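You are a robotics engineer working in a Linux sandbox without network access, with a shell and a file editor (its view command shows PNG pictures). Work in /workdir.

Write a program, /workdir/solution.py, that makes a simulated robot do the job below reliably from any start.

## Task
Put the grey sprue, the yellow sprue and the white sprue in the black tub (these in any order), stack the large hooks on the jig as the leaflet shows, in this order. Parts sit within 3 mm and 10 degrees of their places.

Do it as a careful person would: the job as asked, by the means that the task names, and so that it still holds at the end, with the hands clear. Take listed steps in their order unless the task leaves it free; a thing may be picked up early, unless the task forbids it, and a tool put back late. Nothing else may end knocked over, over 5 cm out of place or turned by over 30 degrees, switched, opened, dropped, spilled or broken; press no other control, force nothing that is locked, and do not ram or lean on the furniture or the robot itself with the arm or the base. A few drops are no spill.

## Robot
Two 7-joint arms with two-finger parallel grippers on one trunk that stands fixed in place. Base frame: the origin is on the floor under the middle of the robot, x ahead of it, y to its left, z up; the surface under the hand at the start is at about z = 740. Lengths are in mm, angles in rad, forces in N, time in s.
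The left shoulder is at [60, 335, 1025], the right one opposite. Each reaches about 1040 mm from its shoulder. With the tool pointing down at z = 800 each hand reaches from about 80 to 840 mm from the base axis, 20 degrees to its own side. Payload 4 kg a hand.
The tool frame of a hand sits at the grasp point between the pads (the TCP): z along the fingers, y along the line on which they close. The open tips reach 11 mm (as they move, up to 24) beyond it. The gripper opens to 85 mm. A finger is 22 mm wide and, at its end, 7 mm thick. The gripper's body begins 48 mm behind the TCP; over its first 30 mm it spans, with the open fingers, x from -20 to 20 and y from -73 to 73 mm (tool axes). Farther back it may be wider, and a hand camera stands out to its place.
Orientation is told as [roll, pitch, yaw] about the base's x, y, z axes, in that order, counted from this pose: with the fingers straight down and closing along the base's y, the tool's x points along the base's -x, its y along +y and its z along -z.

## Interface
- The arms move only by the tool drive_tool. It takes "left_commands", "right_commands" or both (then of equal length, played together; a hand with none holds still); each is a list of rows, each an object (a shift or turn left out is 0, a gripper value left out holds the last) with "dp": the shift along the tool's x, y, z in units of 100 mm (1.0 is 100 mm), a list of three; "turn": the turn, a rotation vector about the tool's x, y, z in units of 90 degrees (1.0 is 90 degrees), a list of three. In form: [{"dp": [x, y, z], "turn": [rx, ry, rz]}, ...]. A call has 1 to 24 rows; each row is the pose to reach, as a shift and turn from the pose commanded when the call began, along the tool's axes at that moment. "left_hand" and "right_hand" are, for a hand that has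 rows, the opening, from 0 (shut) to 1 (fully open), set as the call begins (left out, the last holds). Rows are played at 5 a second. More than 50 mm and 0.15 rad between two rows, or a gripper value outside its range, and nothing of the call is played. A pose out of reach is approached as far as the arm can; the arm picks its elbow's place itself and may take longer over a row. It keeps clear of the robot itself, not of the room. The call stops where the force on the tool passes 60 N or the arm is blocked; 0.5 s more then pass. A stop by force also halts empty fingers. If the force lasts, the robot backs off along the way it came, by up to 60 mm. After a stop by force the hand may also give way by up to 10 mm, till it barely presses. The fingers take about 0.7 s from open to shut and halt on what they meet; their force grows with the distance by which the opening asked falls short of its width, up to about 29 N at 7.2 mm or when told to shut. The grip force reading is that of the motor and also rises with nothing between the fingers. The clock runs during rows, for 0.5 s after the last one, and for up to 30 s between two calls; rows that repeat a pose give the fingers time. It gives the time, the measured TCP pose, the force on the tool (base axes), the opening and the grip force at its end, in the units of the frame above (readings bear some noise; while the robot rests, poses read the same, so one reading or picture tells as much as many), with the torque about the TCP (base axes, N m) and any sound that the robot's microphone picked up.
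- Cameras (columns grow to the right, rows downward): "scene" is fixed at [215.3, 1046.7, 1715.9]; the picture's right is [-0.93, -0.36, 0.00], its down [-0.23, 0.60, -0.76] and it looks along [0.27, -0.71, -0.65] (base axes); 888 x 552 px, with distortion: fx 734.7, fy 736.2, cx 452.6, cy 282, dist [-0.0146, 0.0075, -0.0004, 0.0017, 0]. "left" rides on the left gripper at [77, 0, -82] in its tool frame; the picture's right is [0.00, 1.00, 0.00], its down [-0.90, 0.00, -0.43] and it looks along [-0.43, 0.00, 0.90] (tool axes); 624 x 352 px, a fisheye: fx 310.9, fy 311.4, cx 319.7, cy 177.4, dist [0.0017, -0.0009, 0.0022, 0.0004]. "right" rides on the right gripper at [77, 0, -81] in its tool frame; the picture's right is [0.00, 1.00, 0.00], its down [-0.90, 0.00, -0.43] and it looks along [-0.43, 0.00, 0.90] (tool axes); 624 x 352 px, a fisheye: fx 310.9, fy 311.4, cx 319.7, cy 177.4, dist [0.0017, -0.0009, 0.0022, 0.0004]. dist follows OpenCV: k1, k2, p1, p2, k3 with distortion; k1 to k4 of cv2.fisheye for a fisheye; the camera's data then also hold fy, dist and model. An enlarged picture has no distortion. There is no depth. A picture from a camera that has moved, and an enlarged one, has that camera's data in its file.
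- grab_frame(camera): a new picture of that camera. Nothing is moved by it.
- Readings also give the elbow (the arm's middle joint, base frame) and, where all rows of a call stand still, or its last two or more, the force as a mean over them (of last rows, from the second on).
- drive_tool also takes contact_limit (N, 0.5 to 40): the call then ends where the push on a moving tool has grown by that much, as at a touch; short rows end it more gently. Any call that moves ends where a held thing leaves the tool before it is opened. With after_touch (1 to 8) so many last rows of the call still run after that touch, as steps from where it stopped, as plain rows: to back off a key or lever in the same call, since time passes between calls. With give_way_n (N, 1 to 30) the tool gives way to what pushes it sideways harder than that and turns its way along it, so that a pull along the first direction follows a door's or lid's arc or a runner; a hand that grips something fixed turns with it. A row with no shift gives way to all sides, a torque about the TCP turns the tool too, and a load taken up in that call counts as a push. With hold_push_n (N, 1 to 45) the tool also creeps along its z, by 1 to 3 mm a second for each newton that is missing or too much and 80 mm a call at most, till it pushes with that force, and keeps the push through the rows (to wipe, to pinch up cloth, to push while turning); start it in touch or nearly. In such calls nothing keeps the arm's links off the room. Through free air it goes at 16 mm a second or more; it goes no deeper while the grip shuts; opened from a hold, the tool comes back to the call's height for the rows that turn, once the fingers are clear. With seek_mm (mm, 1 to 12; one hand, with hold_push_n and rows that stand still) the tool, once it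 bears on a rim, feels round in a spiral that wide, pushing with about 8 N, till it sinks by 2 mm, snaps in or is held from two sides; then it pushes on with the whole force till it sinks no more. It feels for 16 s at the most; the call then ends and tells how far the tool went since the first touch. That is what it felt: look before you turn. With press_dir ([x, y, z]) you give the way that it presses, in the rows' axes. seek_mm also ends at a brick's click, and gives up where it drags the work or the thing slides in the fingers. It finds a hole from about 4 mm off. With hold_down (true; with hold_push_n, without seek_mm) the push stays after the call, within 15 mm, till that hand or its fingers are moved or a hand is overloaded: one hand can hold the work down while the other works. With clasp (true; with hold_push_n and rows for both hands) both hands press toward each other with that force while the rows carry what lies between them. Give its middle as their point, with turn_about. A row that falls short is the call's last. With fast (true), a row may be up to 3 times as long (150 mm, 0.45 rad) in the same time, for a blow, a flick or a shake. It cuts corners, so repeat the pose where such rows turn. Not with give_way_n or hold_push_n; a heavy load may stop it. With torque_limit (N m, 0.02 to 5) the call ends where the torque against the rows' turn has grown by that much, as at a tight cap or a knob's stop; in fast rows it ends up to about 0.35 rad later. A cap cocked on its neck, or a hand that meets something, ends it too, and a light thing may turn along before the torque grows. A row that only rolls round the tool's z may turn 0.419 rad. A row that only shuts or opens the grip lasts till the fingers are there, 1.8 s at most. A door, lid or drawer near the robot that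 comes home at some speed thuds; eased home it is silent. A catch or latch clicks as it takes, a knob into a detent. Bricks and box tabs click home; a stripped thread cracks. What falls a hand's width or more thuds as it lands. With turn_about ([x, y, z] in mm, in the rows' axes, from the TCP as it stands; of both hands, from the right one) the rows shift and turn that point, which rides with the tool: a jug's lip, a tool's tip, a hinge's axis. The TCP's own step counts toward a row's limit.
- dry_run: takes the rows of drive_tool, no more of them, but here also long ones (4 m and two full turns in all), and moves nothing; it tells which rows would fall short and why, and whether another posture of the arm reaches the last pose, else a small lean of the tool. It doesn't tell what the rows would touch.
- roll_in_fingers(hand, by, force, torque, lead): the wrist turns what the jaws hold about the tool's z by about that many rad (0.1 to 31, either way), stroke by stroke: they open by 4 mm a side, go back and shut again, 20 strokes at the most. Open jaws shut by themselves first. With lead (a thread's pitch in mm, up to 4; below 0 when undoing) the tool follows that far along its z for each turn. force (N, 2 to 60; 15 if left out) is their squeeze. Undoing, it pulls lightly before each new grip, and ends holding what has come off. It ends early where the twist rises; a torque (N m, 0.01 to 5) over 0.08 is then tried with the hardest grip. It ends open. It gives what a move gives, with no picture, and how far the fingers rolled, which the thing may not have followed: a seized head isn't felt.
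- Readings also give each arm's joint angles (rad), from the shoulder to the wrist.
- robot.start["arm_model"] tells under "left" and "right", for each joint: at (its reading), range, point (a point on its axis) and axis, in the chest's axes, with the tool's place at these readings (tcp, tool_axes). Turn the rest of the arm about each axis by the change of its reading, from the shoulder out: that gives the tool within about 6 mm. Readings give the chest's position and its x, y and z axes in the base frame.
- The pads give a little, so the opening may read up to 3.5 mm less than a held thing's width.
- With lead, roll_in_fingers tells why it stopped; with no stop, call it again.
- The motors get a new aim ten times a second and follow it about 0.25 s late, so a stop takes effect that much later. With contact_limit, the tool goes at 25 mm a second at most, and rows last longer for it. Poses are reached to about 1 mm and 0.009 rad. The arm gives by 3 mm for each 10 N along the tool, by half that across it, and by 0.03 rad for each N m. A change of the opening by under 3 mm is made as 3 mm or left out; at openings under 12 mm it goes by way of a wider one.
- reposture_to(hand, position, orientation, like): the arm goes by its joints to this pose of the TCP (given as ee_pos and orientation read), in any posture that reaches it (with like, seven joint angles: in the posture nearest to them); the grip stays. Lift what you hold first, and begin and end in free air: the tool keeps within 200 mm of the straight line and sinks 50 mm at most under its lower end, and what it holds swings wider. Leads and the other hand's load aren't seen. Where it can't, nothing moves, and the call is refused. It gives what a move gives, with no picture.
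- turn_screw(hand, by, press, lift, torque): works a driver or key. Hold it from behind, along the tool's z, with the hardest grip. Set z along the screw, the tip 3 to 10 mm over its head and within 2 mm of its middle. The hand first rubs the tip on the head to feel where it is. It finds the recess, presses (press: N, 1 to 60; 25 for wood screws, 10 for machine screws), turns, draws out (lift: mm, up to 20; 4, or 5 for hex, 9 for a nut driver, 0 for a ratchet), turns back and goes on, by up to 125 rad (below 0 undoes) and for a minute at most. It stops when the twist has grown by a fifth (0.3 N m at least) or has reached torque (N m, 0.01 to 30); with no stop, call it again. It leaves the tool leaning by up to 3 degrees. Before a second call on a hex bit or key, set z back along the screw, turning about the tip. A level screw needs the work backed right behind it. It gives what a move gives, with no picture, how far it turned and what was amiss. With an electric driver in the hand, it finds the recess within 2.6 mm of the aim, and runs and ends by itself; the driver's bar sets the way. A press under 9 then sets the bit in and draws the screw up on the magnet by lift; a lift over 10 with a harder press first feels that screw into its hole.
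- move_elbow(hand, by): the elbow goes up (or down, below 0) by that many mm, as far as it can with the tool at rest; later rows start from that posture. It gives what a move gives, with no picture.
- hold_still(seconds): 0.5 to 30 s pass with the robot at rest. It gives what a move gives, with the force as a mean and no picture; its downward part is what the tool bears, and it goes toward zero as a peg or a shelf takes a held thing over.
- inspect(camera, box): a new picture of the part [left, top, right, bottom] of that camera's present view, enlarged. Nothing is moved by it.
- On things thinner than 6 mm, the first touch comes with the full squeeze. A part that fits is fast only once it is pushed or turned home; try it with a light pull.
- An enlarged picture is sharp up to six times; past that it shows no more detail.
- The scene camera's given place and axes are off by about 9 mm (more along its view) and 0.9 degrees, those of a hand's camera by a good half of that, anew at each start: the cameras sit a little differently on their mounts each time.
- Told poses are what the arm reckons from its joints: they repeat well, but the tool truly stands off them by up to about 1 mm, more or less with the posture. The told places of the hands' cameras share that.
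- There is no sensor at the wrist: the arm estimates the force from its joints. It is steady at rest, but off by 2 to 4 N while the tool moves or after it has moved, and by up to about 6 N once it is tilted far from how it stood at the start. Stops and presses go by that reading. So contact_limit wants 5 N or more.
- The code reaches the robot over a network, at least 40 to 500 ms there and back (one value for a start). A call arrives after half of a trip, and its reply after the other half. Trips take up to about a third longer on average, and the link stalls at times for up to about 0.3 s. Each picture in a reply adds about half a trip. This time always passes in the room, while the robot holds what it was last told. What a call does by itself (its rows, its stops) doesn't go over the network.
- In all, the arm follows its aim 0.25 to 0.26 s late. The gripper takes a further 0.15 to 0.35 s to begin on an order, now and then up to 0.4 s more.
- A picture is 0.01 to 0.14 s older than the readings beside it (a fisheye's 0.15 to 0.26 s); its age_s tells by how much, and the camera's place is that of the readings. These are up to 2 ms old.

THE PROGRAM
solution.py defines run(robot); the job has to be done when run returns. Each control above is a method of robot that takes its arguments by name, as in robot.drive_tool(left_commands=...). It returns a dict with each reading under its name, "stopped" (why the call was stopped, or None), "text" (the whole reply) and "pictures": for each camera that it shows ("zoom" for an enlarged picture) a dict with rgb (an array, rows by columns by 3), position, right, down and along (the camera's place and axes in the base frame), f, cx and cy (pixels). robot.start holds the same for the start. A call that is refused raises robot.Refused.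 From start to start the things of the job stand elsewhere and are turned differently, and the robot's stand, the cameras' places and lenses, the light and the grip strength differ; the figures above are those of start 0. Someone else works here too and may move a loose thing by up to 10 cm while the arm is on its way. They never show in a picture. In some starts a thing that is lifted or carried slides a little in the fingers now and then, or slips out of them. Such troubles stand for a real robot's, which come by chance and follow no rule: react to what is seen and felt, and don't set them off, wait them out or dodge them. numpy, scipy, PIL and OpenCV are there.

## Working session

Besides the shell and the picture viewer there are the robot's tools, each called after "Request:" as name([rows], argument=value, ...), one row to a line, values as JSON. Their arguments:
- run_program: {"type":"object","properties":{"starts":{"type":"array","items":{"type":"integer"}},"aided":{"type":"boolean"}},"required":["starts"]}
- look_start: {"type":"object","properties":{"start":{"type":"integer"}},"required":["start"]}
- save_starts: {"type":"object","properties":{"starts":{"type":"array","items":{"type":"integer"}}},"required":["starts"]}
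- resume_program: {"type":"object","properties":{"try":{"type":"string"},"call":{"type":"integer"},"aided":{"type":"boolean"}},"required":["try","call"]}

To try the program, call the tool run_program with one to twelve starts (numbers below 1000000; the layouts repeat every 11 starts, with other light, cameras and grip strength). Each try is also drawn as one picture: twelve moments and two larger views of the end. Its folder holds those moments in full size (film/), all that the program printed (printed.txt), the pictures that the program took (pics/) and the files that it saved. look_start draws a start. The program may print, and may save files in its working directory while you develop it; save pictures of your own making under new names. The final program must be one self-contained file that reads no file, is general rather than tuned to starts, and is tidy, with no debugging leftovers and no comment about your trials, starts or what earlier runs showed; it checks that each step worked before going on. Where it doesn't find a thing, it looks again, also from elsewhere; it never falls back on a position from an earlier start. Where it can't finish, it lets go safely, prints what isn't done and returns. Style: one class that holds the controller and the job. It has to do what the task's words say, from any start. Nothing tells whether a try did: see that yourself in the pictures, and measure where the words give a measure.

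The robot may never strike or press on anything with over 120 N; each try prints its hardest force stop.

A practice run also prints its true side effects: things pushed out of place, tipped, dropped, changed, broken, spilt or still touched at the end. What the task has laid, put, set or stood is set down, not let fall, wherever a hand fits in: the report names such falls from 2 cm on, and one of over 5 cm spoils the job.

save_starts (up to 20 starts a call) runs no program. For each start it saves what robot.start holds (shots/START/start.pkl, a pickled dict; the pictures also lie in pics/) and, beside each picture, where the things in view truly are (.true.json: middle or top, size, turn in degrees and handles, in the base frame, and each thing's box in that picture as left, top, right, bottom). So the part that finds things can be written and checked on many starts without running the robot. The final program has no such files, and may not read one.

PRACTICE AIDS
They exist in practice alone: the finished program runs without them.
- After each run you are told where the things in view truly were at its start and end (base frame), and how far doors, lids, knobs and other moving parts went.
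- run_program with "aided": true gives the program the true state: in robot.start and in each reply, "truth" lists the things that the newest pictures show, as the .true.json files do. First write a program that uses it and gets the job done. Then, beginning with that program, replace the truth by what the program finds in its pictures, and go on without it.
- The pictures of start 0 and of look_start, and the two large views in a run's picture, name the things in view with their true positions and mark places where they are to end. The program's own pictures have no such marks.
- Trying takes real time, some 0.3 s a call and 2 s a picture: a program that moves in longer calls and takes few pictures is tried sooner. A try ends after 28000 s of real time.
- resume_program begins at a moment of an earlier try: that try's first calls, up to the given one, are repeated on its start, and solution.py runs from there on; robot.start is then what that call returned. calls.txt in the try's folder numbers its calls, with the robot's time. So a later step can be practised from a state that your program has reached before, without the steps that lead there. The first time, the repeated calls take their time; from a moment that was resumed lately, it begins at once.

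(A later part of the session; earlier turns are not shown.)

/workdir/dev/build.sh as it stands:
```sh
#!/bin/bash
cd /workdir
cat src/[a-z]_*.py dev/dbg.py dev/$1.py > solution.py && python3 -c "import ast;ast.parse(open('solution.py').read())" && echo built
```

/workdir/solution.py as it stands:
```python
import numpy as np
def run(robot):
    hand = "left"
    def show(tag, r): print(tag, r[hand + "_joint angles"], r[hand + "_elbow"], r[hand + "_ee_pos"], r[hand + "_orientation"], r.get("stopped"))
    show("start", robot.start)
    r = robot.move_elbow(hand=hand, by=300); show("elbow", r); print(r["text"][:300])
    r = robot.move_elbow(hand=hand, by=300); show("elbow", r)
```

```bash
cd /workdir; cat src/d_survey.py src/e_plan.py
```

```text
    # ------------------------------------------------------------------ surveying the table

    def overview(self, hand, x, y, turn):
        """A wide picture of the table round a point on the hand's own side."""
        far = x > 700
        twists = (180, 140, 220) if far else (90, 270, 180)
        leans = (-30, -15) if far else (0, -15, -30)
        target = np.array([x, SIDE[hand] * y, TABLE])
        seen = self.face(hand, target, 340 if far else 400, np.roll(twists, -turn), leans)
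        return [self.look(hand)] if seen else []

    def survey(self):
        """Look over the whole table, each time from somewhere else, and list what lies on it."""
        turn, views = self.surveys, []
        self.surveys += 1
        for x, places in ((600, (420, 150)), (800, (30, 330))):
            for hand in sorted(SIDE, key=lambda hand: hand in self.parked):
                for y in places:
                    views += self.overview(hand, x - 40 * (turn % 3), y, turn)
            if len(self.mount_error) < len(SIDE):
                self.take_stock(views, ("jig", "board", "hook"))
                self.leaflet = self.find_leaflet(views)
                for hand in sorted(set(SIDE) - set(self.mount_error), key=lambda hand: hand in self.parked):
                    self.calibrate(hand)
        self.things["hook"], self.things["sprue"] = [], []
        self.leaflet = self.find_leaflet(views) or self.leaflet
        self.take_stock(views, self.things)
        return views

    def take_stock(self, views, kinds=SHAPES, area=WORK_AREA):
        """List what the views show, and forget what has gone from a place that they show."""
        for kind in kinds:
            known = self.things[kind]
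            parts = [part for view in views for part in
                     (self.spot_sprues(view) if kind == "sprue" else self.find(view, kind, area))]
            parts.sort(key=lambda part: -part.shown ** 4 * part.sharpness)
            if kind in ("jig", "tub"):
                if parts and known and parts[0].frame[:3, 0] @ known[0].frame[:3, 0] < 0:
                    parts[0].frame = parts[0].frame @ level(0, 0, 0, np.pi)
                self.things[kind] = (parts + known)[:1]
                continue
            parts += [part for part in known if kind == "board" or not self.in_sight(views, part, area)]
            self.things[kind] = []
            for part in parts:
                spacing = 150 if kind == "board" else 30
                if not self.seated(part) and all(apart(part.frame, p.frame) > spacing for p in self.things[kind]):
                    self.things[kind].append(part)
        self.note("stock", {k: len(v) for k, v in self.things.items()})

    def in_sight(self, views, part, area):
        body = self.body(part.kind, part.frame, 6)
        inside = ((body[:, :2] > area[0]) & (body[:, :2] < area[1])).all()
        return inside and any(self.sample(view, view.free, body).all() for view in views)

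    def seated(self, part):
        seats = [self.seat(station, 0) for station in range(len(STATIONS)) if self.jig_known and part.kind == "hook"]
        return any(alike(part.frame, seat) for seat in seats)

    def forget(self, part):
        self.things[part.kind] = [other for other in self.things[part.kind] if other is not part]

    def left_to_do(self, kind):
        return SPRUES - len(self.binned) if kind == "sprue" else STACK * len(STATIONS) - sum(self.stacked)

    def missing(self, kind):
        """How many parts of a kind are neither in their place, nor known to lie somewhere, nor in a hand."""
        held = bool(self.load and self.load.part.kind == kind)
        return max(0, self.left_to_do(kind) - len(self.things[kind]) - held)

    def gather_hooks(self, views, area=WORK_AREA):
        """Add the hooks that only a thorough search makes out, and fly higher while one stands up."""
        for _ in range(self.missing("hook")):
            hook = self.find_fallen_hook(views, area)
            if hook is None:
                break
            self.things["hook"].append(hook)
        self.ceiling = max([SAFE] + [self.body("hook", h.frame)[:, 2].max() + 8 for h in self.things["hook"]])

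    def gather_sprues(self, views, spot, reach):
        """List anew the sprues that lie round a spot, outside the tub."""
        self.things["sprue"] = [s for s in self.things["sprue"] if np.abs(s.frame[:2, 3] - spot[:2]).max() > reach]
        views = [self.without(view, [self.body("tub", self.things["tub"][0].frame)]) for view in views]
        found = self.find_sprues(views, spot, reach, max(1, self.missing("sprue")))
        self.things["sprue"] += found
        return found

    def from_two_sides(self, hand, target, distance, twists, leans, points=None):
        """Pictures of a point at two twists (degrees), or near them; the nearer twist first."""
        now = np.degrees(self.twist(hand, self.aim[hand]))
        return [self.look(hand, points) for twist in sorted(twists, key=lambda twist: abs(twist - now))
                if self.face(hand, target, distance, (twist, twist - 25, twist + 25), leans)]

    def look_round(self, hand, point):
        """Take stock of the table near a point."""
        self.rounds += 1
        turn = 20 * (self.rounds % 3 - 1)
        views = self.from_two_sides(hand, np.r_[point[:2], TABLE], 270, (110 + turn, 250 + turn), (-8, -20, -30))
        self.take_stock(views)
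        return views

    def search(self, hand, kind, point=None):
        """Look for parts that are not where they should be, round a point or else round the hand."""
        if self.load:
            self.release(hand)
        here = self.tool(hand) if point is None else pose(point)
        self.note("SEARCH", kind, here[:2, 3].round())
        views = self.look_round(hand, here[:3, 3])
        if kind == "sprue":
            self.gather_sprues(views, here[:3, 3], 125)
            if self.missing(kind) and apart(here, self.things["tub"][0].frame) < 200:
                self.inspect_tub(hand)
        else:
            if apart(here, self.things["jig"][0].frame) < 200:
                self.inspect_jig(hand)
            self.gather_hooks(views, here[:2, 3] + np.array([[-160], [160]]))

    def search_everywhere(self, kind):
        """Look for a missing part: over the whole table, in its place, and then patch by patch."""
        self.note("SURVEY")
        patches = sorted(np.array(PATCHES), key=lambda patch: min(apart(pose(patch), aim) for aim in self.aim.values()))
        views = self.survey()
        if kind == "sprue":
            self.inspect_tub(self.nearer_hand(self.things["tub"][0].frame))
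        else:
            self.inspect_jig(self.nearer_hand(self.things["jig"][0].frame))
            self.gather_hooks(views)
        for patch in patches:
            if self.things[kind] or not self.missing(kind):
                break
            self.search(self.nearer_hand(pose(patch)), kind, patch)

    def nearer_hand(self, frame):
        return min(SIDE, key=lambda hand: np.linalg.norm(self.arms[hand].shoulder - frame[:3, 3]))

    def examine(self, hand, kind, distance, twists, leans):
        """Measure the jig or the tub from two sides, looking round for it if it has moved; gives the views."""
        for hand in (hand, hand, *SIDE):
            part = self.things[kind][0]
            views = self.from_two_sides(hand, part.frame[:3, 3], distance, twists, leans,
                                        self.body(kind, part.frame, 22))
            seen = self.fit(views, kind, part.frame) if len(views) == 2 else Record(match=0)
            if seen.match > 0.6 and seen.shown > 0.4:
                part.frame = seen.frame
                return views
            self.note("NOT SEEN", kind, len(views), round(seen.match, 2))
            self.look_round(hand, part.frame[:3, 3])
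        raise RuntimeError(f"the {kind} cannot be made out")

    def inspect_jig(self, hand, added=None):
        """Count the stacks, to one of which a hook may just have been added, and look there for missing hooks."""
        views = self.examine(hand, "jig", 210, (75, 285), (22, 10, 0))
        hand, jig = views[0].hand, self.things["jig"][0]
        if not self.jig_known:
            jig.frame, self.jig_known = self.orient_jig(views, jig.frame), True
        plates = [self.fit([view], "jig", self.standing_jig(), 4.0, 0.01).frame for view in views]
        for station, count in enumerate(self.stacked):
            height, expected = self.stack_height(views, plates, station), count + (station == added)
            if height is not None:
                self.stacked[station] = expected if abs(height - expected) < 0.7 else min(round(height), STACK)
            if height is None or self.stacked[station] != expected: self.note("COUNT", station, expected, height and round(height, 1))
        self.things["hook"] = [hook for hook in self.things["hook"] if not self.on_jig(hook)]
        if self.missing("hook"):
            around = self.body("jig", jig.frame, 45)
            views = self.from_two_sides(hand, jig.frame[:3, 3], 220, (100, 260), (-8, -20, 0), around)
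            self.gather_hooks(views, np.array([around.min(0), around.max(0)])[:, :2])

    def standing_jig(self):
        jig = self.things["jig"][0].frame
        return level(*jig[:2, 3], TABLE + PLATE[2] / 2, yaw_of(jig))

    def on_jig(self, part):
        offset = into_frame(self.things["jig"][0].frame, part.frame[:3, 3])
        return (np.abs(offset[:2]) < np.array(PLATE[:2]) / 2 + 10).all()

    def inspect_tub(self, hand):
        """Find the sprues that lie in the tub; a faint one counts only where one has been put."""
        views = self.examine(hand, "tub", 220, (140, 220), (-24, -32, -12))
        tub, expected, self.binned = self.things["tub"][0].frame, self.binned, []
        for sprue in self.find_sprues(views, tub[:3, 3], 65, SPRUES, 0.42):
            place = into_frame(tub, sprue.frame[:3, 3])[:2]
            fresh = all(np.linalg.norm(place - other) > 15 for other in self.binned)
            awaited = fresh and any(np.linalg.norm(place - other) < 15 for other in expected)
            if (np.abs(place) < np.array(TUB[:2]) / 2).all() and (sprue.match > 0.55 or awaited):
                self.binned.append(place)
        self.note("in tub", np.round(self.binned).tolist())

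    def calibrate(self, hand):
        """Work out how the hand's camera truly sits, from hooks seen at several turns and leans."""
        home = level(520, SIDE[hand] * 250, TABLE)
        nearest = min(self.things["hook"], key=lambda hook: apart(hook.frame, home), default=Record(frame=home))
        target, views, sightings, hooks = nearest.frame[:3, 3], [], [], []
        for distance, twist, leans in ((260, 70, (0, -15)), (170, 130, (12, 0, -15)), (260, 190, (-30,)),
                                       (170, 240, (-30, -15)), (220, 290, (8, -8, -20))):
            if not self.face(hand, target, distance, (twist, twist + 20, twist - 20), leans):
                continue
            view = self.look(hand, target + corners((-70, -70, 0), (70, 70, 0)))
            views.append(view)
            for part in self.find(view, "hook", target[:2] + np.array([[-170], [170]])):
                if part.shown > 0.85 and part.frame[2, 2] > 0.99:
                    index = next((k for k, h in enumerate(hooks) if apart(h, part.frame) < 25), len(hooks))
                    hooks += [part.frame] * (index == len(hooks))
                    sightings.append((len(views) - 1, index, self.project(view, into_base(part.frame, HOOK_MARKS))))
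        if len({k for k, _, _ in sightings}) < 3:
            return

        def misfit(values):
            mount = pose(values[:3], turned(values[3:6] / 100))
            places = values[6:6 + 4 * len(hooks)].reshape(-1, 4)
            slips = values[6 + 4 * len(hooks):].reshape(-1, 3)
            misses = [(self.project(views[k], into_base(level(*places[index]), HOOK_MARKS),
                                    shifted(views[k].told, *slips[k]) @ mount) - pixels).ravel() / 0.4
                      for k, index, pixels in sightings]
            return np.concatenate([*misses, slips.ravel() / 0.3, values[:3] / 6, values[3:6],
                                   places[:, 2] - RAIL.top - HOOK_THICKNESS / 2])

        guess = np.r_[np.zeros(6), np.ravel([(*h[:3, 3], yaw_of(h)) for h in hooks]), np.zeros(3 * len(views))]
        values = optimize.least_squares(misfit, optimize.least_squares(misfit, guess, loss="soft_l1").x,
                                        loss="cauchy", f_scale=2.0).x
        self.mount_error[hand] = pose(values[:3], turned(values[3:6] / 100))
        self.note("calibrated", hand, np.round(values[:6], 2), len(views), len(sightings), np.round(np.std(misfit(values)), 2), np.round(values[6:6 + 4 * len(hooks)].reshape(-1, 4)[:, 2], 1), np.abs(values[6 + 4 * len(hooks):]).max().round(2))

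    # ------------------------------------------------------------------ choosing hand and grip

    def posts(self, slack=0.0):
        foot = TABLE + PLATE[2]
        return [block(jig.frame, *np.add(station, post.at), *np.add(post.half, slack), foot + post.height, foot)
                for jig in self.things["jig"] for station in STATIONS for post in (BLADE, PIN)]

    def tub_walls(self, slack=0.0):
        x, y = TUB[0] / 2, TUB[1] / 2
        walls = [wall for side in (-1, 1) for wall in ((side * (x - 2), 0, 4, y), (0, side * (y - 2), x, 4))]
        return [block(tub.frame, *np.add(wall, (0, 0, slack, slack)), TABLE + TUB[2], TABLE)
                for tub in self.things["tub"] for wall in walls]

    def obstacles(self, but=None, slack=2.0):
        """All that a hand must keep off, a little wider than it is."""
        bodies = [block(np.eye(4), 0, 0, 2000, 2000, TABLE)]
        for kind, size, top in (("board", BOARD, TABLE + BOARD[2]), ("jig", PLATE, TABLE + PLATE[2]),
                                ("tub", TUB, TUB_FLOOR)):
            bodies += [block(part.frame, 0, 0, size[0] / 2 + slack, size[1] / 2 + slack, top)
                       for part in self.things[kind]]
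        bodies += [block(board.frame, 0, side * RAIL.offset, *np.add(RAIL.half, slack), RAIL.top)
                   for board in self.things["board"] for side in (-1, 1)]
        bodies += [self.body(kind, part.frame, slack / 2) for kind in ("hook", "sprue")
                   for part in self.things[kind] if part is not but]
        return [solid(body) for body in bodies + self.posts(slack) + self.tub_walls(slack) + self.stack_bodies(0.0)]

    def easiest(self, hand, grip, frames, obstacles):
        """Of these poses of a part, the one at which the hand holds it most easily, and the cost."""
        tools = [frame @ grip.tool for frame in frames]
        costs = [self.strain(hand, tool) if tool[2, 2] < -0.3 else np.inf for tool in tools]
        for k in np.argsort(costs, kind="stable"):
            if costs[k] == np.inf:
                break
            points = into_base(tools[k], grip.points)
            points = points[points[:, 2] < self.ceiling] + (0, 0, 1.8 * grip.shallow)
            if gap(points, obstacles, 1.0) > 0.3 and self.clears_leaflet(tools[k]):
                cost = costs[k] + self.strain(hand, self.above(tools[k]))
                if cost < np.inf:
                    return frames[k], cost
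        return None, np.inf

    def plan(self, part, start, goals, holds, obstacles, limit=np.inf):
        """The easiest of these hands and grips to take a part from its start to one of its goals."""
        best = Record(cost=limit, part=None)
        for grip, hand in holds:
            cost = grip.cost + 0.3 * (hand in self.parked)
            if cost < best.cost:
                cost += self.easiest(hand, grip, [start], obstacles)[1]
            if cost < best.cost:
                goal, goal_cost = self.easiest(hand, grip, goals, obstacles)
                if cost + goal_cost < best.cost:
                    best = Record(part=part, hand=hand, grip=grip, goal=goal, cost=cost + goal_cost, final=True)
        return best

    def plan_relay(self, part, goals, first_holds, last_holds, obstacles, limit):
        """The first of two moves, for a part that no single grip takes to its goal well."""
        def possible(holds, frames):
            return list(itertools.islice(((grip, hand) for grip, hand in holds
                                          if self.easiest(hand, grip, frames, obstacles)[1] < np.inf), 150))

        best = Record(cost=limit, part=None)
        first_holds = possible(first_holds, [part.frame])
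        last_holds = possible(last_holds, goals) if first_holds else []
        for rests in self.resting_poses(part) if last_holds else []:
            for rest in rests:
                first = self.plan(part, part.frame, [rest], first_holds, obstacles, best.cost - RELAY_COST)
                if first.part:
                    last = self.plan(part, rest, goals, last_holds, obstacles, best.cost - RELAY_COST - first.cost)
                    if last.part:
                        best = Record(**{**vars(first), "cost": first.cost + last.cost + RELAY_COST, "final": False})
            if best.part:
                break
        return best

    def free_places(self, part, on_rails):
        """Places on the rails or the bare table where a part has room, the nearest to both arms first."""
        kinds = [kind for kind in self.things if kind != "board" or not on_rails]
        others = [solid(self.body(kind, p.frame)) for kind in kinds for p in self.things[kind] if p is not part]
        if on_rails:
            places = [into_base(board.frame, (x, side * RAIL.offset, 0))[:2] for board in self.things["board"]
                      for x in range(-90, 91, 30) for side in (-1, 1)]
        else:
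            places = [np.array([x, y]) for x in range(370, 701, 30) for y in range(-420, 421, 30)]
        places.sort(key=lambda place: np.linalg.norm(place - (480, 0)))
        height, chosen = RAIL.top if on_rails else TABLE, []
        for place in places:
            roomy = gap(np.array([[*place, height + 2]]), others, 60.0) > (40 if on_rails else 52)
            if roomy and len(chosen) < 6 and all(np.linalg.norm(place - other) > 55 for other in chosen):
                chosen.append(place)
        return [level(*place, height) for place in chosen]

    def resting_poses(self, part, places=None):
        """For each place, or else each free one, the poses in which a part may be set down there."""
        if part.kind == "sprue":
            places, offset = places or self.free_places(part, False), sprue_standing(part.frame[:3, :3])
        else:
            places = self.free_places(part, True) + self.free_places(part, False)
            face = FINGERS_DOWN if part.frame[2, 2] < 0 else np.eye(3)
            offset = pose((0, 0, HOOK_THICKNESS / 2), face) @ level(*np.negative(HOOK_BALANCE), 0)
        return [[place @ level(0, 0, 0, yaw) @ offset for yaw in TURNS] for place in places]

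    def tub_places(self, sprue):
        """Poses for a sprue in the two emptiest spots of the tub."""
        spots = sorted(TUB_SPOTS, key=lambda spot: -min([np.hypot(*(spot - place)) for place in self.binned] + [50]))
        places = [level(*into_base(self.things["tub"][0].frame, (*spot, 0))[:2], TUB_FLOOR) for spot in spots[:2]]
        return sum(self.resting_poses(sprue, places), [])

    def next_seat(self):
        """The leaflet adds one hook to each station in every step."""
        station = int(np.argmin(self.stacked))
        return station, self.seat(station, self.stacked[station])

    def plan_move(self, part, relay, slack, limit):
        """The next move for a part. An overturned hook is first stood on edge, so that it topples face up."""
        overturned = part.kind == "hook" and part.frame[2, 2] < 0
        if part.kind == "sprue":
            goals, grips, leans = self.tub_places(part), sprue_grips(part.frame), (-90, 90)
        elif overturned:
            goals = [place @ level(0, 0, 0, yaw) @ standing for place in self.free_places(part, False)[:3]
                     for yaw in TURNS for standing in HOOK_TOPPLING]
            grips, leans = hook_grips(True, tilt_of(part.frame) < 0.1), (-90, -30)
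        else:
            goals = [shifted(self.next_seat()[1], z=height) for height in (4.0, 8.0)]
            grips, leans = hook_grips(False, tilt_of(part.frame) < 0.1), (-30, 12)     # the jig is seen well
        holds, obstacles = list(itertools.product(grips, SIDE)), self.obstacles(part, slack)
        last_holds = [(grip, hand) for grip, hand in holds if leans[0] <= grip.lean <= leans[1]
                      and (part.kind == "sprue" or overturned or grip.width > 20)]
        move = self.plan(part, part.frame, goals, last_holds, obstacles, limit)
        move.final = not overturned
        if relay and (move.part is None or move.cost > RELAY_COST + 3 and part.kind == "hook" and not overturned):
            first = self.plan_relay(part, goals, holds, last_holds, obstacles, move.cost)
            move = first if first.part else move
        return move

    def plan_push(self, part):
        """A push with shut fingers that slides a part a little way into free space."""
        points = into_base(part.frame, (SPRUE if part.kind == "sprue" else SHAPES["hook"]).points)
        obstacles, best = self.obstacles(part, 0.0), Record(cost=np.inf, part=None)
        for yaw, flip in itertools.product(TURNS, (-np.pi / 2, np.pi / 2)):
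            way = turned((0, 0, yaw))[:, 0]
            blocked = sum(gap(points + way * step + (0, 0, 1.5), obstacles) < 0 for step in (5, 10, 15, 20))
            behind = np.linalg.inv(part.frame) @ level(*points[np.argmin(points @ way)] - 13 * way, yaw + flip)
            grips = [grip_at(behind, 0.0, 0.0, lean, rise, 6.0 * blocked, shallow=rise < 2)
                     for lean in (0, -15, -30) for rise in (5.0, 3.0, 1.5)]
            goal = shifted(part.frame, *way * (26 - 3 * blocked))
            move = self.plan(part, part.frame, [goal], itertools.product(grips, SIDE), obstacles, best.cost)
            best = move if move.part else best
        return best if best.part else None

    def choose_move(self, parts):
        """The easiest move for any of these parts, if need be with less room to spare; None if there is none."""
        best = Record(cost=np.inf, part=None)
        for relay, slack in ((False, 2.0), (True, 2.0), (True, 0.0)):
            for part in parts:
                move = self.plan_move(part, relay, slack, best.cost)
                best = move if move.part else best
            if best.cost < (np.inf if relay else RELAY_COST + 3):
                break
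        return best if best.part else None
```

```bash
cd /workdir; cat dev/dbg.py dev/x2.py dev/x6.py dev/ed.py; ls runs | tail -30
```

```text
# ---- development harness
import pickle, time, traceback, copy, re
np.set_printoptions(suppress=True, linewidth=200, legacy='1.25')
LOUD = []; JOINTS = []
class Spy:
    def __init__(s, robot):
        s.robot, s.start, s.Refused, s.n = robot, robot.start, robot.Refused, 0
        s.truth = robot.start.get("truth", []); s.time = 0
    def __getattr__(s, name):
        def call(**k):
            s.n += 1
            r = getattr(s.robot, name)(**k)
            s.truth = r.get("truth", s.truth); s.time = r.get("time_s", s.time)
            if "left_joint angles" in r: JOINTS.append((s.n, r["left_joint angles"], r["right_joint angles"]))
            if r.get("stopped"): Dev.notes.append(f"[{s.n}] STOPPED " + r["stopped"][:150]); LOUD.extend([f"[{s.n}] " + ("slip" if "held thing" in r["stopped"] else "STOP " + r["stopped"][28:75])] * ("as much as" not in r["stopped"]))
            for line in r.get("text", "").splitlines():
                if "sound" in line.lower() or "heard" in line.lower() or "short" in line.lower(): Dev.notes.append(f"[{s.n}] text: " + line[:300]); LOUD.append(f"[{s.n}] " + line[:60])
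            return r
        return call
class Dev(Job):
    log = []
    notes = []
    def note(self, *a):
        self.notes.append(f"[{self.robot.n} t{self.robot.time:.0f}] " + " ".join(map(str, a)))
        if str(a[0]).isupper(): LOUD.append(self.notes[-1])
    def make_view(self, hand, picture, opening):
        v = Job.make_view(self, hand, picture, opening)
        import sys
        v.call = self.robot.n
        self.log.append(dict(call=self.robot.n, hand=hand, opening=opening, tag=next(n for n in (sys._getframe(k).f_code.co_name for k in range(2, 7)) if n[0] != "<" and n not in ("make_view", "look")), truth=self.robot.truth,
                             tool=self.tool(hand), mount=self.mount_error.get(hand), stacked=list(self.stacked), things=copy.deepcopy(self.things), binned=list(self.binned),
                             in_hand=self.load and self.load.in_hand.copy(), leaflet=self.leaflet))
        return v
    def dump(self):
        open('notes.txt', 'w').write('\n'.join(self.notes) + '\n'); print('; '.join(re.sub(r' t\d+\]|SEARCH .*|[][]', '', x) for x in LOUD if 'SEARCH' not in x)[:900])
        pickle.dump(dict(joints=JOINTS, log=self.log, mount=self.mount_error, start={k: v for k, v in self.robot.start.items() if k != "text"}), open("log.pkl", "wb"))
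def run(robot):
    job = Dev(Spy(robot))
    try:
        t = time.process_time()
        main(job)
        print("cpu", round(time.process_time() - t), "calls", job.robot.n, "time", job.robot.time)
    except Exception:
        print(traceback.format_exc())
    finally:
        job.dump()

def main(job):
    job.work()

P_SPRUE, P_HOOK, MOST = 0.5, 0.4, 9
def inject(job):
    rng = np.random.default_rng(int(abs(job.robot.start["left_ee_pos"][0] * 10 + job.lens["left"]["f"] * 1000)) + SEED)
    carry = job.carry; job.drops = 0
    def dropping(hand, frame):
        kind = job.load.part.kind
        import sys
        if job.drops >= MOST or sys._getframe(1).f_code.co_name == "leave" or rng.random() > (P_SPRUE if kind == "sprue" else P_HOOK):
            return carry(hand, frame)
        job.drops += 1
        start, goal = job.above(job.aim[hand]), job.above(frame @ np.linalg.inv(job.load.in_hand))
        path = job.crossing(hand, start, goal)
        k = int(min(len(path), max(0, rng.uniform(0.2 if kind == "sprue" else 0.45, 1.15) * len(path))))
        if k: job.drive(hand, path[:k])
        width = job.opening(hand)
        job.drive(hand, path[k:k + 3] or [shifted(job.aim[hand], *rng.normal(0, 8, 2))], width + 10)
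        job.grip(hand, 0)
        job.note("DROP", kind, k, len(path))
        return False
    job.carry = dropping
SEED = 0
def main(job):
    inject(job)
    job.work()
import re
def sub(f,a,b):
    f='/workdir/src/'+f; s=open(f).read(); assert s.count(a)==1,(f,a,s.count(a)); open(f,'w').write(s.replace(a,b))
def func(f,name,new):
    """replace a def (with decorators kept) up to the next def/blank-blank at same indent"""
    f='/workdir/src/'+f; L=open(f).read().split('\n')
    i=[k for k,l in enumerate(L) if re.match(r'\s*def '+name+r'\(',l)]; assert len(i)==1,(name,i); i=i[0]
    ind=len(L[i])-len(L[i].lstrip()); k=i+1
    while k<len(L) and (not L[k].strip() or len(L[k])-len(L[k].lstrip())>ind): k+=1
    while not L[k-1].strip(): k-=1
    if not new.strip():
        while L[i-1].strip().startswith('@'): i-=1
        while not L[i-1].strip(): i-=1
        L[i:k]=[]
    else: L[i:k]=new.strip('\n').split('\n')
    open(f,'w').write('\n'.join(L))
011_start3
011_start8
012_start0
013_start3
014_start22
014_start23
014_start24
014_start25
014_start26
014_start27
015_start25
016_start25
017_start28
017_start29
017_start30
017_start31
017_start32
017_start34
018_start24
018_start27
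019_start22
019_start25
019_start3
019_start31
020_start22
021_start35
021_start37
021_start39
021_start40
022_start40
```

```bash
cd /workdir; cat src/c_vision.py
```

```text
    # ------------------------------------------------------------------ pictures

    @staticmethod
    def told_camera(picture):
        u, _, v = np.linalg.svd(np.array([picture[k] for k in ("right", "down", "along")]).T)
        return pose(picture["position"], u @ v)

    def camera(self, view):
        return view.told @ self.mount_error.get(view.hand, np.eye(4))

    def project(self, view, points, camera=None):
        local = into_frame(self.camera(view) if camera is None else camera, points)
        return view.centre + view.f * local[..., :2] / np.maximum(local[..., 2:], 1.0)

    def look(self, hand, points=None, margin=12):
        """An enlarged picture that holds the points, or else a wide one."""
        lens = self.lens[hand]
        centre, size = np.array([lens["cx"], lens["cy"]]), np.array(lens["rgb"].shape[1::-1])
        if points is None:
            low, high = centre - lens["f"] * np.array([0.76, 0.4]), centre + lens["f"] * np.array([0.76, 0.3])
        else:
            camera = self.tool(hand) @ self.camera_on_tool[hand] @ self.mount_error.get(hand, np.eye(4))
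            local = into_frame(camera, points)
            angle = np.arctan2(np.linalg.norm(local[:, :2], axis=1), local[:, 2])
            pixels = centre + lens["f"] * np.minimum(angle, 0.8)[:, None] * unit(local[:, :2])
            low, high = pixels.min(0) - margin, pixels.max(0) + margin
        low = np.clip(low, 0, size - 60)
        high = np.clip(high, low + 40, size)
        reply = self.robot.inspect(camera=hand, box=[int(v) for v in (*low, *high)])
        return self.make_view(hand, reply["pictures"]["zoom"], self.opening(hand))

    def make_view(self, hand, picture, opening):
        """A picture with its colour channels and a mask of what the hand leaves free."""
        rgb = cv2.GaussianBlur(picture["rgb"].astype(np.float32), (0, 0), 0.6)
        red, green, blue = cv2.split(rgb)
        channels = {"dark": -np.log(red + 60), "light": np.log(green + 60),
                    "yellow": 1.5 * (green - blue) / (red + 60),
                    "not red": 2.0 * (green - red) / (red + green + 20)}
        view = Record(hand=hand, rgb=rgb, channels=channels, told=self.told_camera(picture),
                      f=picture["f"], centre=np.array([picture["cx"], picture["cy"]]) - 0.5,
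                      free=np.ones(rgb.shape[:2], np.uint8))
        tool = view.told @ np.linalg.inv(self.camera_on_tool[hand])
        slack = 1.0 if hand in self.mount_error else 5.0
        return self.without(view, [into_base(tool, corners(np.subtract(low, slack), np.add(high, slack)))
                                   for low, high in hand_boxes(opening)[:7]])

    def without(self, view, bodies):
        """The view with these convex bodies, each given by its corners, masked out."""
        free = view.free.copy()
        for body in bodies:
            depth = into_frame(self.camera(view), body)[:, 2] - 15
            cuts = [body[a] + (body[b] - body[a]) * depth[a] / (depth[a] - depth[b])
                    for a in np.flatnonzero(depth > 0) for b in np.flatnonzero(depth <= 0)]
            if (depth > 0).any():
                pixels = np.clip(self.project(view, [*body[depth > 0], *cuts]), -30000, 30000)
                cv2.fillConvexPoly(free, cv2.convexHull(np.int32(pixels.round())), 0)
        return Record(**{**vars(view), "free": free})

    @staticmethod
    def body(kind, frame, slack=0.0):
        """Corners of a part, grown by some slack."""
        if kind == "sprue":
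            spokes = np.vstack([np.eye(3), -np.eye(3)])[:, None] * (SPRUE.radii[:, None] + slack)
            return into_base(frame, (SPRUE.points + spokes).reshape(-1, 3))
        shape = SHAPES[kind]
        outline = shape.loops[0] + slack * np.sign(shape.loops[0])
        return into_base(frame, [(x, y, z * (shape.height / 2 + slack)) for x, y in outline for z in (-1, 1)])

    def sample(self, view, image, points):
        """Values of an image of this view at points of the room; zero outside it."""
        pixels = np.clip(self.project(view, points), -9, 9999).astype(np.float32)
        flat = pixels.reshape(-1, pixels.shape[-2], 2)
        values = cv2.remap(image, flat[..., 0], flat[..., 1], cv2.INTER_LINEAR)
        return values.reshape(pixels.shape[:-1] + image.shape[2:])

    def plan_view(self, view, z, cell, area=WORK_AREA):
        """The picture as a map of the plane at height z: colours, mask and each cell's place."""
        x, y = np.meshgrid(*(np.arange(a, b, cell) for a, b in np.transpose(area)))
        grid = np.dstack([x, y, np.full_like(x, z)])
        local = into_frame(self.camera(view), grid)
        steep = np.linalg.norm(local, axis=-1) < 2.2 * (self.camera(view)[2, 3] - z)
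        seen = (self.sample(view, view.free, grid) > 0) & steep
        crop = ndimage.find_objects(seen.astype(int))[0] if seen.any() else np.s_[:2, :2]
        blur = 0.35 * cell * view.f / np.linalg.norm(local[crop], axis=-1).mean()
        rgb = self.sample(view, cv2.GaussianBlur(view.rgb, (0, 0), max(blur, 0.3)), grid[crop])
        return rgb, seen[crop], grid[crop]

    # ------------------------------------------------------------------ finding flat parts

    @staticmethod
    def table_colour(rgb, seen):
        reddish = seen & (rgb[..., 0] > 1.25 * rgb[..., 1]) & (rgb[..., 1] < 1.4 * rgb[..., 2])
        return np.median(rgb[reddish], axis=0) if reddish.sum() > 30 else np.array([130.0, 75.0, 72.0])

    def evidence(self, kind, rgb, seen, cell):
        """For each cell of a map, from -1 to 1: does it have the looks of this kind of part?"""
        red, green, blue = cv2.split(rgb)
        table = self.table_colour(rgb, seen)
        yellow = (np.minimum(red, green) - blue) / (green + blue + 10)
        if kind == "hook":
            around = cv2.morphologyEx(np.where(seen, red, red[seen].max()), cv2.MORPH_CLOSE, disc(14 / cell))
            score = (0.55 - red / (around + 1)) / 0.12
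        elif kind == "jig":
            score = (yellow - 0.2) / 0.08
        elif kind == "tub":
            redness = (red - green) / (red + green + 10) / ((table[0] - table[1]) / (table[0] + table[1]))
            score = np.minimum((0.5 - redness) / 0.2, (1.05 - green / table[0]) / 0.2)
        else:
            pale = np.minimum((green / table[1] - 1.5) / 0.2, (0.2 - yellow) / 0.05)
            pale = np.minimum(pale, (green / (red + 1) - 0.8) / 0.05)
            score = cv2.morphologyEx(pale, cv2.MORPH_CLOSE, disc(14 / cell))
        return (np.clip(score, -1, 1) * seen).astype(np.float32)

    def match(self, view, kind, z, turns, area, least):
        """Rough poses of a part, from sliding its outline over a map; the best first, with scores."""
        shape = SHAPES[kind]
        rgb, seen, grid = self.plan_view(view, z, shape.cell, area)
        if seen.sum() < 100:
            return []
        evidence = self.evidence(kind, rgb, seen, shape.cell)
        ray = grid[seen].mean(0) - self.camera(view)[:3, 3]
        half, guesses = int(1.2 * shape.radius / shape.cell) + 5, []
        for rotation in turns:
            outline = shape.loops[0] @ rotation[:, :2].T
            outline = (outline[:, :2] - outline[:, 2:] * ray[:2] / ray[2]) / shape.cell + half
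            inside = cv2.fillPoly(np.zeros((2 * half + 1,) * 2, np.uint8), [np.int32(outline * 16)], 1, shift=4)
            if inside.sum() < 0.35 * cv2.contourArea(np.float32(shape.loops[0])) / shape.cell ** 2:
                continue
            band = cv2.dilate(inside, disc(4)) - cv2.dilate(inside, disc(1))
            template = (inside / inside.sum() - band / band.sum()) / 2
            score = cv2.filter2D(evidence, -1, template, borderType=cv2.BORDER_CONSTANT)
            peaks = (score >= least) & (score == cv2.dilate(score, np.ones((half, half), np.uint8)))
            guesses += [(value, pose(place, rotation)) for value, place in zip(score[peaks], grid[peaks])]
        return sorted(guesses, key=lambda guess: -guess[0])

    def silhouette(self, view, shape, frame):
        """Points on a part's silhouette, their outward normals in the picture, and pixels per mm."""
        eye = into_frame(frame, self.camera(view)[:3, 3])
        along = np.cross((0, 0, 1), shape.normals)
        facing = ((eye - shape.points) * shape.normals).sum(1) > 0
        points = shape.points - shape.bevel * shape.normals
        points[:, 2] = np.where(facing, -1, 1) * np.sign(eye[2]) * (shape.height / 2 - shape.bevel)
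        outward = unit(np.cross(along, eye - points)) * np.sign(eye[2])
        points = into_base(frame, points + shape.bevel * outward)
        pixels = self.project(view, points)
        tangents = self.project(view, points + along @ frame[:3, :3].T) - pixels
        steps = self.project(view, points + outward @ frame[:3, :3].T) - pixels
        normals = unit(tangents[:, ::-1] * (1, -1))
        scales = (normals * steps).sum(1)
        return points, normals * np.sign(scales)[:, None], np.abs(scales), facing

    @staticmethod
    def edge_offsets(view, channel, pixels, normals, reach):
        """How far along each normal the part's edge lies, whether it can show there and whether it does."""
        steps = np.arange(-reach - 2, reach + 2.01, 0.5)
        lines = (pixels[:, None] + steps[None, :, None] * normals[:, None]).astype(np.float32)
        profiles = cv2.remap(view.channels[channel], lines[..., 0], lines[..., 1], cv2.INTER_LINEAR,
                             borderMode=cv2.BORDER_REPLICATE)
        free = cv2.remap(view.free, lines[..., 0], lines[..., 1], cv2.INTER_NEAREST).all(1)
        slopes = -2 * ndimage.gaussian_filter1d(profiles, 1.5, axis=1, order=1)
        peak = np.argmax((slopes * (1 - 0.3 * (steps / reach) ** 2))[:, 4:-4], axis=1) + 4
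        before, at, after = (slopes[np.arange(len(peak)), peak + k] for k in (-1, 0, 1))
        nudge = np.clip(0.5 * (before - after) / np.minimum(before - 2 * at + after, -1e-9), -1, 1)
        found = free & (at > 0.035)
        if found.sum() > 10:                # no edge shows where the part lies against its like
            inside, outside = np.median(profiles[found, 0]), np.median(profiles[found, -1])
            free &= found | (profiles.min(1) < inside - 0.25 * (inside - outside))
        return steps[peak] + 0.5 * nudge, free, found

    def edges(self, view, shape, frame, reach, top_only):
        """For each point of a part's outline: how its image moves with the pose, and the edge near it."""
        points, normals, scales, facing = self.silhouette(view, shape, frame)
        window = float(np.clip(reach * np.median(scales), 2.5, 60))
        pixels = self.project(view, points)
        offsets, free, found = self.edge_offsets(view, shape.channel, pixels, normals, window)
        slope = np.stack([((self.project(view, points + 0.1 * axis) - pixels) * normals).sum(1) / 0.1
                          for axis in np.eye(3)], axis=1)
        jacobian = np.column_stack([slope, np.cross(points - frame[:3, 3], slope), np.ones(len(slope))])
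        used = ~(facing & top_only)
        return jacobian, offsets, free & used, found & used, scales, np.full(len(points), max(0.5, window / 5))

    def fit(self, views, kind, guess, reach=5.0, lift=1.0, lean=0.004, spread=20.0, top_only=False):
        """Draw a part's silhouette onto the edges in one or more pictures.

        `reach` is how far the edges may lie from the guess; `lift`, `lean` and `spread` tell how
        unsure its height, tilt and place are. The result's `match` is the share of the visible
        outline that was found and `shown` the share of the whole.
        """
        frame, swell = guess.copy(), 0.0
        prior = np.diag(1 / np.array([spread, spread, lift, lean, lean, 1, 0.6 if kind == "hook" else 0.1])) ** 2
        for share in (1, 1, 0.7, 0.5, 0.35, 0.2, 0.15, 0.15):
            rows = [self.edges(view, SHAPES[kind], frame, share * reach, top_only) for view in views]
            jacobian, offsets, free, found, scales, noise = map(np.concatenate, zip(*rows))
            drift = np.r_[frame[:3, 3] - guess[:3, 3], turn_of(frame @ np.linalg.inv(guess)), swell]
            step = np.zeros(7)
            for softness in (3, 1.5, 1):
                misses = offsets - swell - jacobian @ step
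                weights = found / (1 + (misses / (softness * noise)) ** 2) / (2 * noise) ** 2
                step = np.linalg.solve(jacobian.T @ (jacobian * weights[:, None]) + prior,
                                       jacobian.T @ (weights * (offsets - swell)) - prior @ drift)
            frame = pose(frame[:3, 3] + step[:3], turned(step[3:6]) @ frame[:3, :3])
            swell += step[6]
        tolerance = (0.25 if kind == "hook" else 0.7) + 0.3 * (len(views) > 1)
        good = found & (np.abs(misses) < np.maximum(1.0, tolerance * scales))
        return Record(kind=kind, frame=frame, match=good.sum() / max(free.sum(), 1), shown=good.mean(),
                      sharpness=np.median(scales))

    def find(self, view, kind, area=WORK_AREA):
        """All parts of a kind that lie about level in a view."""
        hook = kind == "hook"
        z = RAIL.top if hook else TABLE + SHAPES[kind].height / 2
        view, found, tried = self.without(view, [self.leaflet.corners] if self.leaflet else []), [], []
        for _, guess in self.match(view, kind, z, HOOK_LEVEL if hook else HALF_TURNS, area, 0.45):
            near = SHAPES[kind].radius
            if any(apart(guess, p.frame) < near for p in found) or sum(apart(guess, t) < near for t in tried) > 1:
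                continue
            tried.append(guess)
            if hook:
                part = self.fit([view], kind, guess, 4.0, lift=8.0, lean=0.08)
            else:
                part = self.fit([view], kind, guess, 10.0, lift=1.0 if view.hand in self.mount_error else 5.0)
            if part.shown > (0.75 if hook else 0.55) and abs(part.frame[2, 3] - z) < 30:
                found.append(part)
        return found

    def shows_face(self, view, frame):
        """Whether a hook with this pose would be in view, and not edge-on."""
        slant = unit(into_frame(frame, self.camera(view)[:3, 3]))[2]
        return abs(slant) > 0.3 and self.sample(view, view.free, self.body("hook", frame)).mean() > 0.2

    def find_fallen_hook(self, views, area):
        """A hook that is not yet known and may lie anyhow: tilted, overturned or across another."""
        hiding = self.posts() + [self.body("tub", self.things["tub"][0].frame, 2)]
        views = [self.without(view, hiding + ([self.leaflet.corners] if self.leaflet else [])) for view in views]
        known = [self.body("hook", hook.frame, 2) for hook in self.things["hook"]] + self.stack_bodies()
        guesses = [(score, guess, view) for view in (self.without(view, known) for view in views)
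                   for score, guess in self.match(view, "hook", RAIL.top + 8, HOOK_ANYHOW, area, 0.2)[:30]]
        options = []
        for _, guess, view in sorted(guesses, key=lambda entry: -entry[0])[:60]:
< truncated lines 241-259 >
... is None else jig) @ level(*STATIONS[station], height)

    def stack_bodies(self, slack=1.5):
        return [np.vstack([self.body("hook", self.seat(station, layer), slack) for layer in (0, count - 1)])
                for station, count in enumerate(self.stacked) if count]

    def stack_height(self, views, plates, station):
        """Height of a stack in hooks, from where slanting views show its far edges; None if they do not."""
        shape, options = SHAPES["hook"], []
        hull = cv2.convexHull(np.float32(HOOK_OUTLINE))
        outer = np.array([abs(cv2.pointPolygonTest(hull, tuple(point[:2]), True)) < 0.7 for point in shape.points])
        prior = np.diag(1 / np.array([1.5, 1.5, 5.0, 0.03])) ** 2
        for layer in range(STACK):
            rows = [self.edges(view, shape, self.seat(station, layer, plate), 5.0, True)
                    for view, plate in zip(views, plates)]
            jacobian, offsets, free, found, scales, _ = map(np.concatenate, zip(*rows))
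            used = np.tile(outer, len(views))
            slopes, offsets = (jacobian / scales[:, None])[found & used][:, [0, 1, 2, 5]], (offsets / scales)[found & used]
            shift = np.zeros(4)
            for softness in (2.0, 1.0, 0.6, 0.4, 0.4):
                weights = 1 / (1 + ((offsets - slopes @ shift) / softness) ** 2)
                shift = np.linalg.solve(slopes.T @ (slopes * weights[:, None]) + prior, slopes.T @ (weights * offsets))
            share = (np.abs(offsets - slopes @ shift) < 0.6).sum() / max((free & used).sum(), 40)
            options.append((share, layer + 1.3 + shift[2] / HOOK_THICKNESS))
        share, height = max(options)
        self.note("stack", station, round(share, 2), round(height, 2))
        return 0.0 if share < 0.25 else height if share > 0.5 else None

    def blade_contrast(self, view, jig):
        """How clearly blades and pins show where they would stand on a jig with this pose."""
        total = []
        for station in STATIONS:
            seat = jig @ level(*station, PLATE[2] / 2)
            blade = [(x, y, z) for x, y, z in corners((-1, -1, 0), (1, 1, 18)) * (*BLADE.half, 1)]
            blade += [(-5, 0, BLADE.height), (5, 0, BLADE.height)]
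            ring = np.exp(2j * np.pi * np.arange(16) / 16) * PIN.half[0]
            pin = [(c.real, c.imag, z) for c in ring for z in (0, 22)] + [(0, 0, PIN.height)]
            for post, at in ((blade, BLADE.at), (pin, PIN.at)):
                pixels = self.project(view, into_base(seat, np.add(post, (*at, 0))))
                inside = np.zeros_like(view.free)
                cv2.fillConvexPoly(inside, cv2.convexHull(np.int32(np.clip(pixels, -999, 9999).round())), 1)
                rim = cv2.morphologyEx(inside, cv2.MORPH_GRADIENT, disc(1)) & view.free
                total.append(rim)
        light = view.channels["light"]
        slope = np.hypot(cv2.Sobel(light, -1, 1, 0), cv2.Sobel(light, -1, 0, 1))
        yellow = cv2.erode(np.uint8(view.channels["yellow"] > 0.15), disc(2))
        rims = np.any(total, axis=0) & (yellow > 0)
        return float(np.minimum(slope[rims], 0.3).mean()) if rims.sum() > 20 else 0.0

    def orient_jig(self, views, jig):
        """The plate looks the same from both ends: turn its frame to match blades and pins."""
        options = (jig, jig @ level(0, 0, 0, np.pi))
        votes = np.array([[self.blade_contrast(view, option) for option in options] for view in views])
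        return options[int(np.argmax(votes[votes.min(1) > 0].sum(0)))]

    def find_leaflet(self, views):
        """The leaflet on its stand, as an obstacle that leans back from its straight foot."""
        cell = 4.0
        shape = tuple(np.ceil(np.ptp(WORK_AREA, axis=0) / cell).astype(int)[::-1])
        votes = np.zeros(shape)
        for view in views:
            known = [self.body(kind, part.frame, 8) for kind in ("board", "jig") for part in self.things[kind]]
            rgb, seen, grid = self.plan_view(self.without(view, known), TABLE, cell)
            row, column = ((grid[0, 0, :2] - WORK_AREA[0]) / cell).round().astype(int)[::-1]
            table = self.table_colour(rgb, seen)
            paper = rgb[..., 1] > np.maximum(1.35 * table[1], 0.72 * rgb[..., 0])
            paper = cv2.morphologyEx(np.uint8(paper & seen), cv2.MORPH_CLOSE, disc(2))
            votes[row:row + seen.shape[0], column:column + seen.shape[1]] += seen * (2.0 * paper - 1)
        labels, count = ndimage.label(cv2.morphologyEx(np.uint8(votes > 0), cv2.MORPH_OPEN, disc(4)))
        blobs = [np.argwhere(labels == k + 1)[:, ::-1] * cell + WORK_AREA[0] for k in range(count)]
        feet = []
        for blob in (b for b in blobs if len(b) * cell ** 2 > 15000):
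            for angle in np.radians(np.arange(-45, 46)):
                local = blob @ turned((0, 0, angle))[:2, :2]
                front = local[:, 0].min()
                foot = local[local[:, 0] < front + 20, 1]
                frame = level(0, 0, TABLE, angle) @ level(front, (foot.min() + foot.max()) / 2, 0)
                if np.ptp(foot) > 250:
                    feet.append((len(foot), frame, np.ptp(foot) / 2 + 10))
        if not feet:
            return None
        _, frame, half = max(feet, key=lambda foot: foot[0])
        return solid(into_base(frame, [(x, y, z) for x, z in LEAFLET_SECTION for y in (-half, half)]))

    # ------------------------------------------------------------------ finding sprues

    def spot_sprues(self, view):
        """Rough places of small, thin things that stand out from the bare table."""
        known = [self.body(kind, part.frame, 4) for kind in SHAPES for part in self.things[kind]]
        rgb, seen, grid = self.plan_view(self.without(view, known), TABLE + 3, 1.0)
        rgb = np.where(seen[..., None], rgb, self.table_colour(rgb, seen))
        red, green, blue = cv2.split(np.log((rgb + 15) / (cv2.medianBlur(np.uint8(rgb), 27) + 15.0)))
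        light = (red + green + blue) / 3
        contrast = np.sqrt(((red - green) / 0.11) ** 2 + ((green - blue) / 0.2) ** 2
                           + (light / np.where(light > 0, 0.2, 0.45)) ** 2)
        table = seen & (rgb[..., 0] > 1.15 * rgb[..., 1]) & (rgb[..., 1] < 1.4 * rgb[..., 2])
        labels, _ = ndimage.label(cv2.dilate(np.uint8(contrast > 1), disc(3)))
        found = []
        for index, box in enumerate(ndimage.find_objects(labels)):
            box = tuple(slice(max(span.start - 4, 0), span.stop + 4) for span in box)
            cells = (labels[box] == index + 1) & (contrast[box] > 1)
            places = np.float32(grid[box][cells][:, :2])
            if 70 < len(places) < 900 and np.minimum(contrast[box][cells], 3).sum() > 150:
                sized = 14 < cv2.minEnclosingCircle(places)[1] < 42 and min(cv2.minAreaRect(places)[1]) > 10
                if sized and table[box][~cells].mean() > 0.85:
                    distance = np.linalg.norm(self.camera(view)[:3, 3] - grid[box][0, 0])
                    found.append(Record(kind="sprue", frame=shifted(SPRUE_RESTS[0], *places.mean(0), TABLE),
                                        shown=seen[box].mean(), sharpness=view.f / distance))
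        return found

    def uncluttered(self, view, sprues):
        """The view without what could pass for a wire: hooks, these sprues, rail sides, posts and tub walls."""
        bodies = self.posts() + self.tub_walls() + ([self.leaflet.corners] if self.leaflet else [])
        bodies += [block(board.frame, 0, side * RAIL.offset + edge * RAIL.half[1], RAIL.half[0], 1, RAIL.top,
                         TABLE + BOARD[2]) for board in self.things["board"] for side in (-1, 1) for edge in (-1, 1)]
        view = self.without(view, bodies)
        for parts, points, radius in ((self.things["hook"], SHAPES["hook"].points, 3.0), (sprues, SPRUE.points, 4.5)):
            for part in parts:
                depth = into_frame(self.camera(view), part.frame[:3, 3])[2]
                for pixel in self.project(view, into_base(part.frame, points)) if depth > 60 else []:
                    cv2.circle(view.free, np.int32(pixel).tolist(), int(radius * view.f / depth) + 1, 0, -1)
        return view

    def wire_view(self, view, spot, reach):
        """A view cut down to a spot, with maps of how like a wire of each direction and gauge each pixel is."""
        scale = WIRE_SCALE * np.linalg.norm(self.camera(view)[:3, 3] - spot) / view.f
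        size = int(3 * WIRE_SCALE * reach)
        warp = np.column_stack([scale * np.eye(2), size / 2 - scale * self.project(view, spot)])
        rgb = cv2.warpAffine(cv2.GaussianBlur(view.rgb, (0, 0), 0.4 / scale), warp, (size, size))
        free = cv2.erode(cv2.warpAffine(view.free, warp, (size, size), flags=cv2.INTER_NEAREST), disc(2))
        red, green, blue = cv2.split(np.log(rgb + 15))
        colour = cv2.merge([(red + green + blue) / 3, 1.5 * (red - green), 0.7 * (green - blue)])
        y, x = np.mgrid[-9:10, -9:10] / WIRE_SCALE

        def strip(angle, offset, breadth=0.5):
            along, across = x * np.cos(angle) + y * np.sin(angle), y * np.cos(angle) - x * np.sin(angle)
            kernel = np.exp(-((along / 1.5) ** 2 + ((across - offset) / breadth) ** 2) / 2)
            return cv2.filter2D(colour, -1, kernel / kernel.sum())

        def unlike(a, b):
            return np.sqrt(cv2.transform((a - b) ** 2, np.ones((1, 3))))

        def likeness(angle, radius):
            middle, beside = strip(angle, 0, radius / 2), [strip(angle, side * (radius + 1)) for side in (-1, 1)]
            edges = [np.maximum(unlike(ground, middle), unlike(ground, strip(angle, side * (radius - 0.6))))
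                     for side, ground in zip((-1, 1), beside)]
            contrast = np.maximum(np.minimum(*edges) - 0.5 * unlike(*beside), 0)
            return (contrast ** 2 / (contrast ** 2 + 0.04 ** 2) - WIRE_DOUBT) * free

        maps = [[likeness(np.pi * k / WIRE_WAYS, radius) for radius in SPRUE.gauges] for k in range(WIRE_WAYS)]
        return Record(hand=view.hand, told=view.told, f=view.f * scale, centre=warp @ np.r_[view.centre, 1],
                      free=free, maps=np.array(maps + maps[:1]))

    def wire_ways(self, view, frames, spot):
        """For each point of a sprue with these poses: the direction of its wire in the view, and its length."""
        image = SPRUE.along @ np.swapaxes(frames[..., :3, :3], -1, -2)
        image = image @ (self.project(view, spot + np.eye(3)) - self.project(view, spot)) / WIRE_SCALE
        ways = np.arctan2(image[..., 1], image[..., 0]) * WIRE_WAYS / np.pi % WIRE_WAYS
        return ways, np.minimum(1, np.linalg.norm(image, axis=-1) + 0.1) / len(SPRUE.points)

    def wire_support(self, views, frame):
        """How much the views speak for a sprue with this pose, and how many times over they show it."""
        support = shown = 0.0
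        for view in views:
            ways, lengths = self.wire_ways(view, frame, frame[:3, 3])
            column, row = self.project(view, into_base(frame, SPRUE.points)).T
            support += lengths @ ndimage.map_coordinates(view.maps, [ways, SPRUE.gauge, row, column], order=1)
            shown += lengths @ ndimage.map_coordinates(view.free, [row, column], order=0)
        return support, shown

    def guess_sprues(self, views, spot, reach):
        """For each way in which a sprue can rest, its likeliest place round a spot; the best first."""
        cell, rim = 2.0, 14
        steps = np.arange(-int(reach / cell) - rim, int(reach / cell) + rim + 1) * cell
        z, x, y = np.meshgrid(np.arange(TABLE + 1, TABLE + 44, cell), spot[0] + steps, spot[1] + steps, indexing="ij")
        grid, count = np.stack([x, y, z], -1), len(steps) - 2 * rim
        floors = np.array([0, 2, 7])                # table, board or tub, rail or jig
        totals = np.zeros((len(SPRUE_RESTS), len(floors), count, count), np.float32)
        for view in views:
            pixels = np.clip(self.project(view, grid), -9, 9999).astype(np.float32).reshape(-1, len(steps), 2)
            volumes = [[cv2.remap(cv2.dilate(image, disc(1)), pixels, None, cv2.INTER_LINEAR).reshape(z.shape)
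                        for image in images] for images in view.maps]
            for total, rest, ways, lengths in zip(totals, SPRUE_RESTS, *self.wire_ways(view, SPRUE_RESTS, spot)):
                cells = np.round((into_base(rest, SPRUE.points) - (0, 0, 1)) / cell).astype(int) + (rim, rim, 0)
                for (i, j, k), way, gauge, length in zip(cells, ways, SPRUE.gauge, np.float32(lengths)):
                    total += length * volumes[round(way)][gauge][floors + k, i:i + count, j:j + count]
        guesses = []
        for total, rest in zip(totals, SPRUE_RESTS):
            k, i, j = np.unravel_index(total.argmax(), total.shape)
            guesses.append((total.max(), shifted(rest, *grid[floors[k], i + rim, j + rim] - (0, 0, 1))))
        return [frame for total, frame in sorted(guesses, key=lambda guess: -guess[0]) if total > 0.1]

    def fit_sprue(self, views, guess):
        """Draw a sprue onto the wires in the views. The result's `match` tells how well its visible part fits."""
        def moved(values):
            return pose(guess[:3, 3] + values[:3], turned(values[3:] / 15) @ guess[:3, :3])

        def misfit(values):
            sunk = max(0.0, TABLE - 1 - self.body("sprue", moved(values))[:, 2].min())
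            return 0.02 * sunk + 0.0006 * values @ values - self.wire_support(views, moved(values))[0]

        options = {"initial_simplex": np.vstack([np.zeros(6), 1.5 * np.eye(6)]), "xatol": 0.15, "fatol": 0.005}
        frame = moved(optimize.minimize(misfit, np.zeros(6), method="Nelder-Mead", options=options).x)
        support, shown = self.wire_support(views, frame)
        return Record(kind="sprue", frame=frame, support=support, match=support / max(shown, 0.1) + WIRE_DOUBT)

    def find_sprues(self, views, spot, reach, most, least=0.55):
        """Up to so many sprues round a spot that are not yet known, however they lie; the clearest first."""
        spot, found = np.r_[spot[:2], TABLE + 10], []
        patch = spot + reach * np.array([(x, y, 0) for x in (-1, -0.5, 0, 0.5, 1) for y in (-1, -0.5, 0, 0.5, 1)])
        views = [view for view in views if self.sample(view, view.free, patch).mean() > 0.1]
        while views and len(found) < most:
            maps = [self.wire_view(self.uncluttered(view, self.things["sprue"] + found), spot, reach + 25)
                    for view in views]
            options = [self.fit_sprue(maps, guess) for guess in self.guess_sprues(maps, spot, reach)[:5]]
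            best = max(options, key=lambda sprue: sprue.support, default=None)
            self.note("sprue seen", len(views), best and (round(best.support, 2), round(best.match, 2), best.frame[:3, 3].round(), np.degrees(np.arccos(best.frame[2, 2])).round()))
            if best is None or best.support < 0.2 or best.match < least:
                break
            found.append(best)
        return found
```

```bash
cd /workdir; dev/build.sh x2
```

```text
built
```

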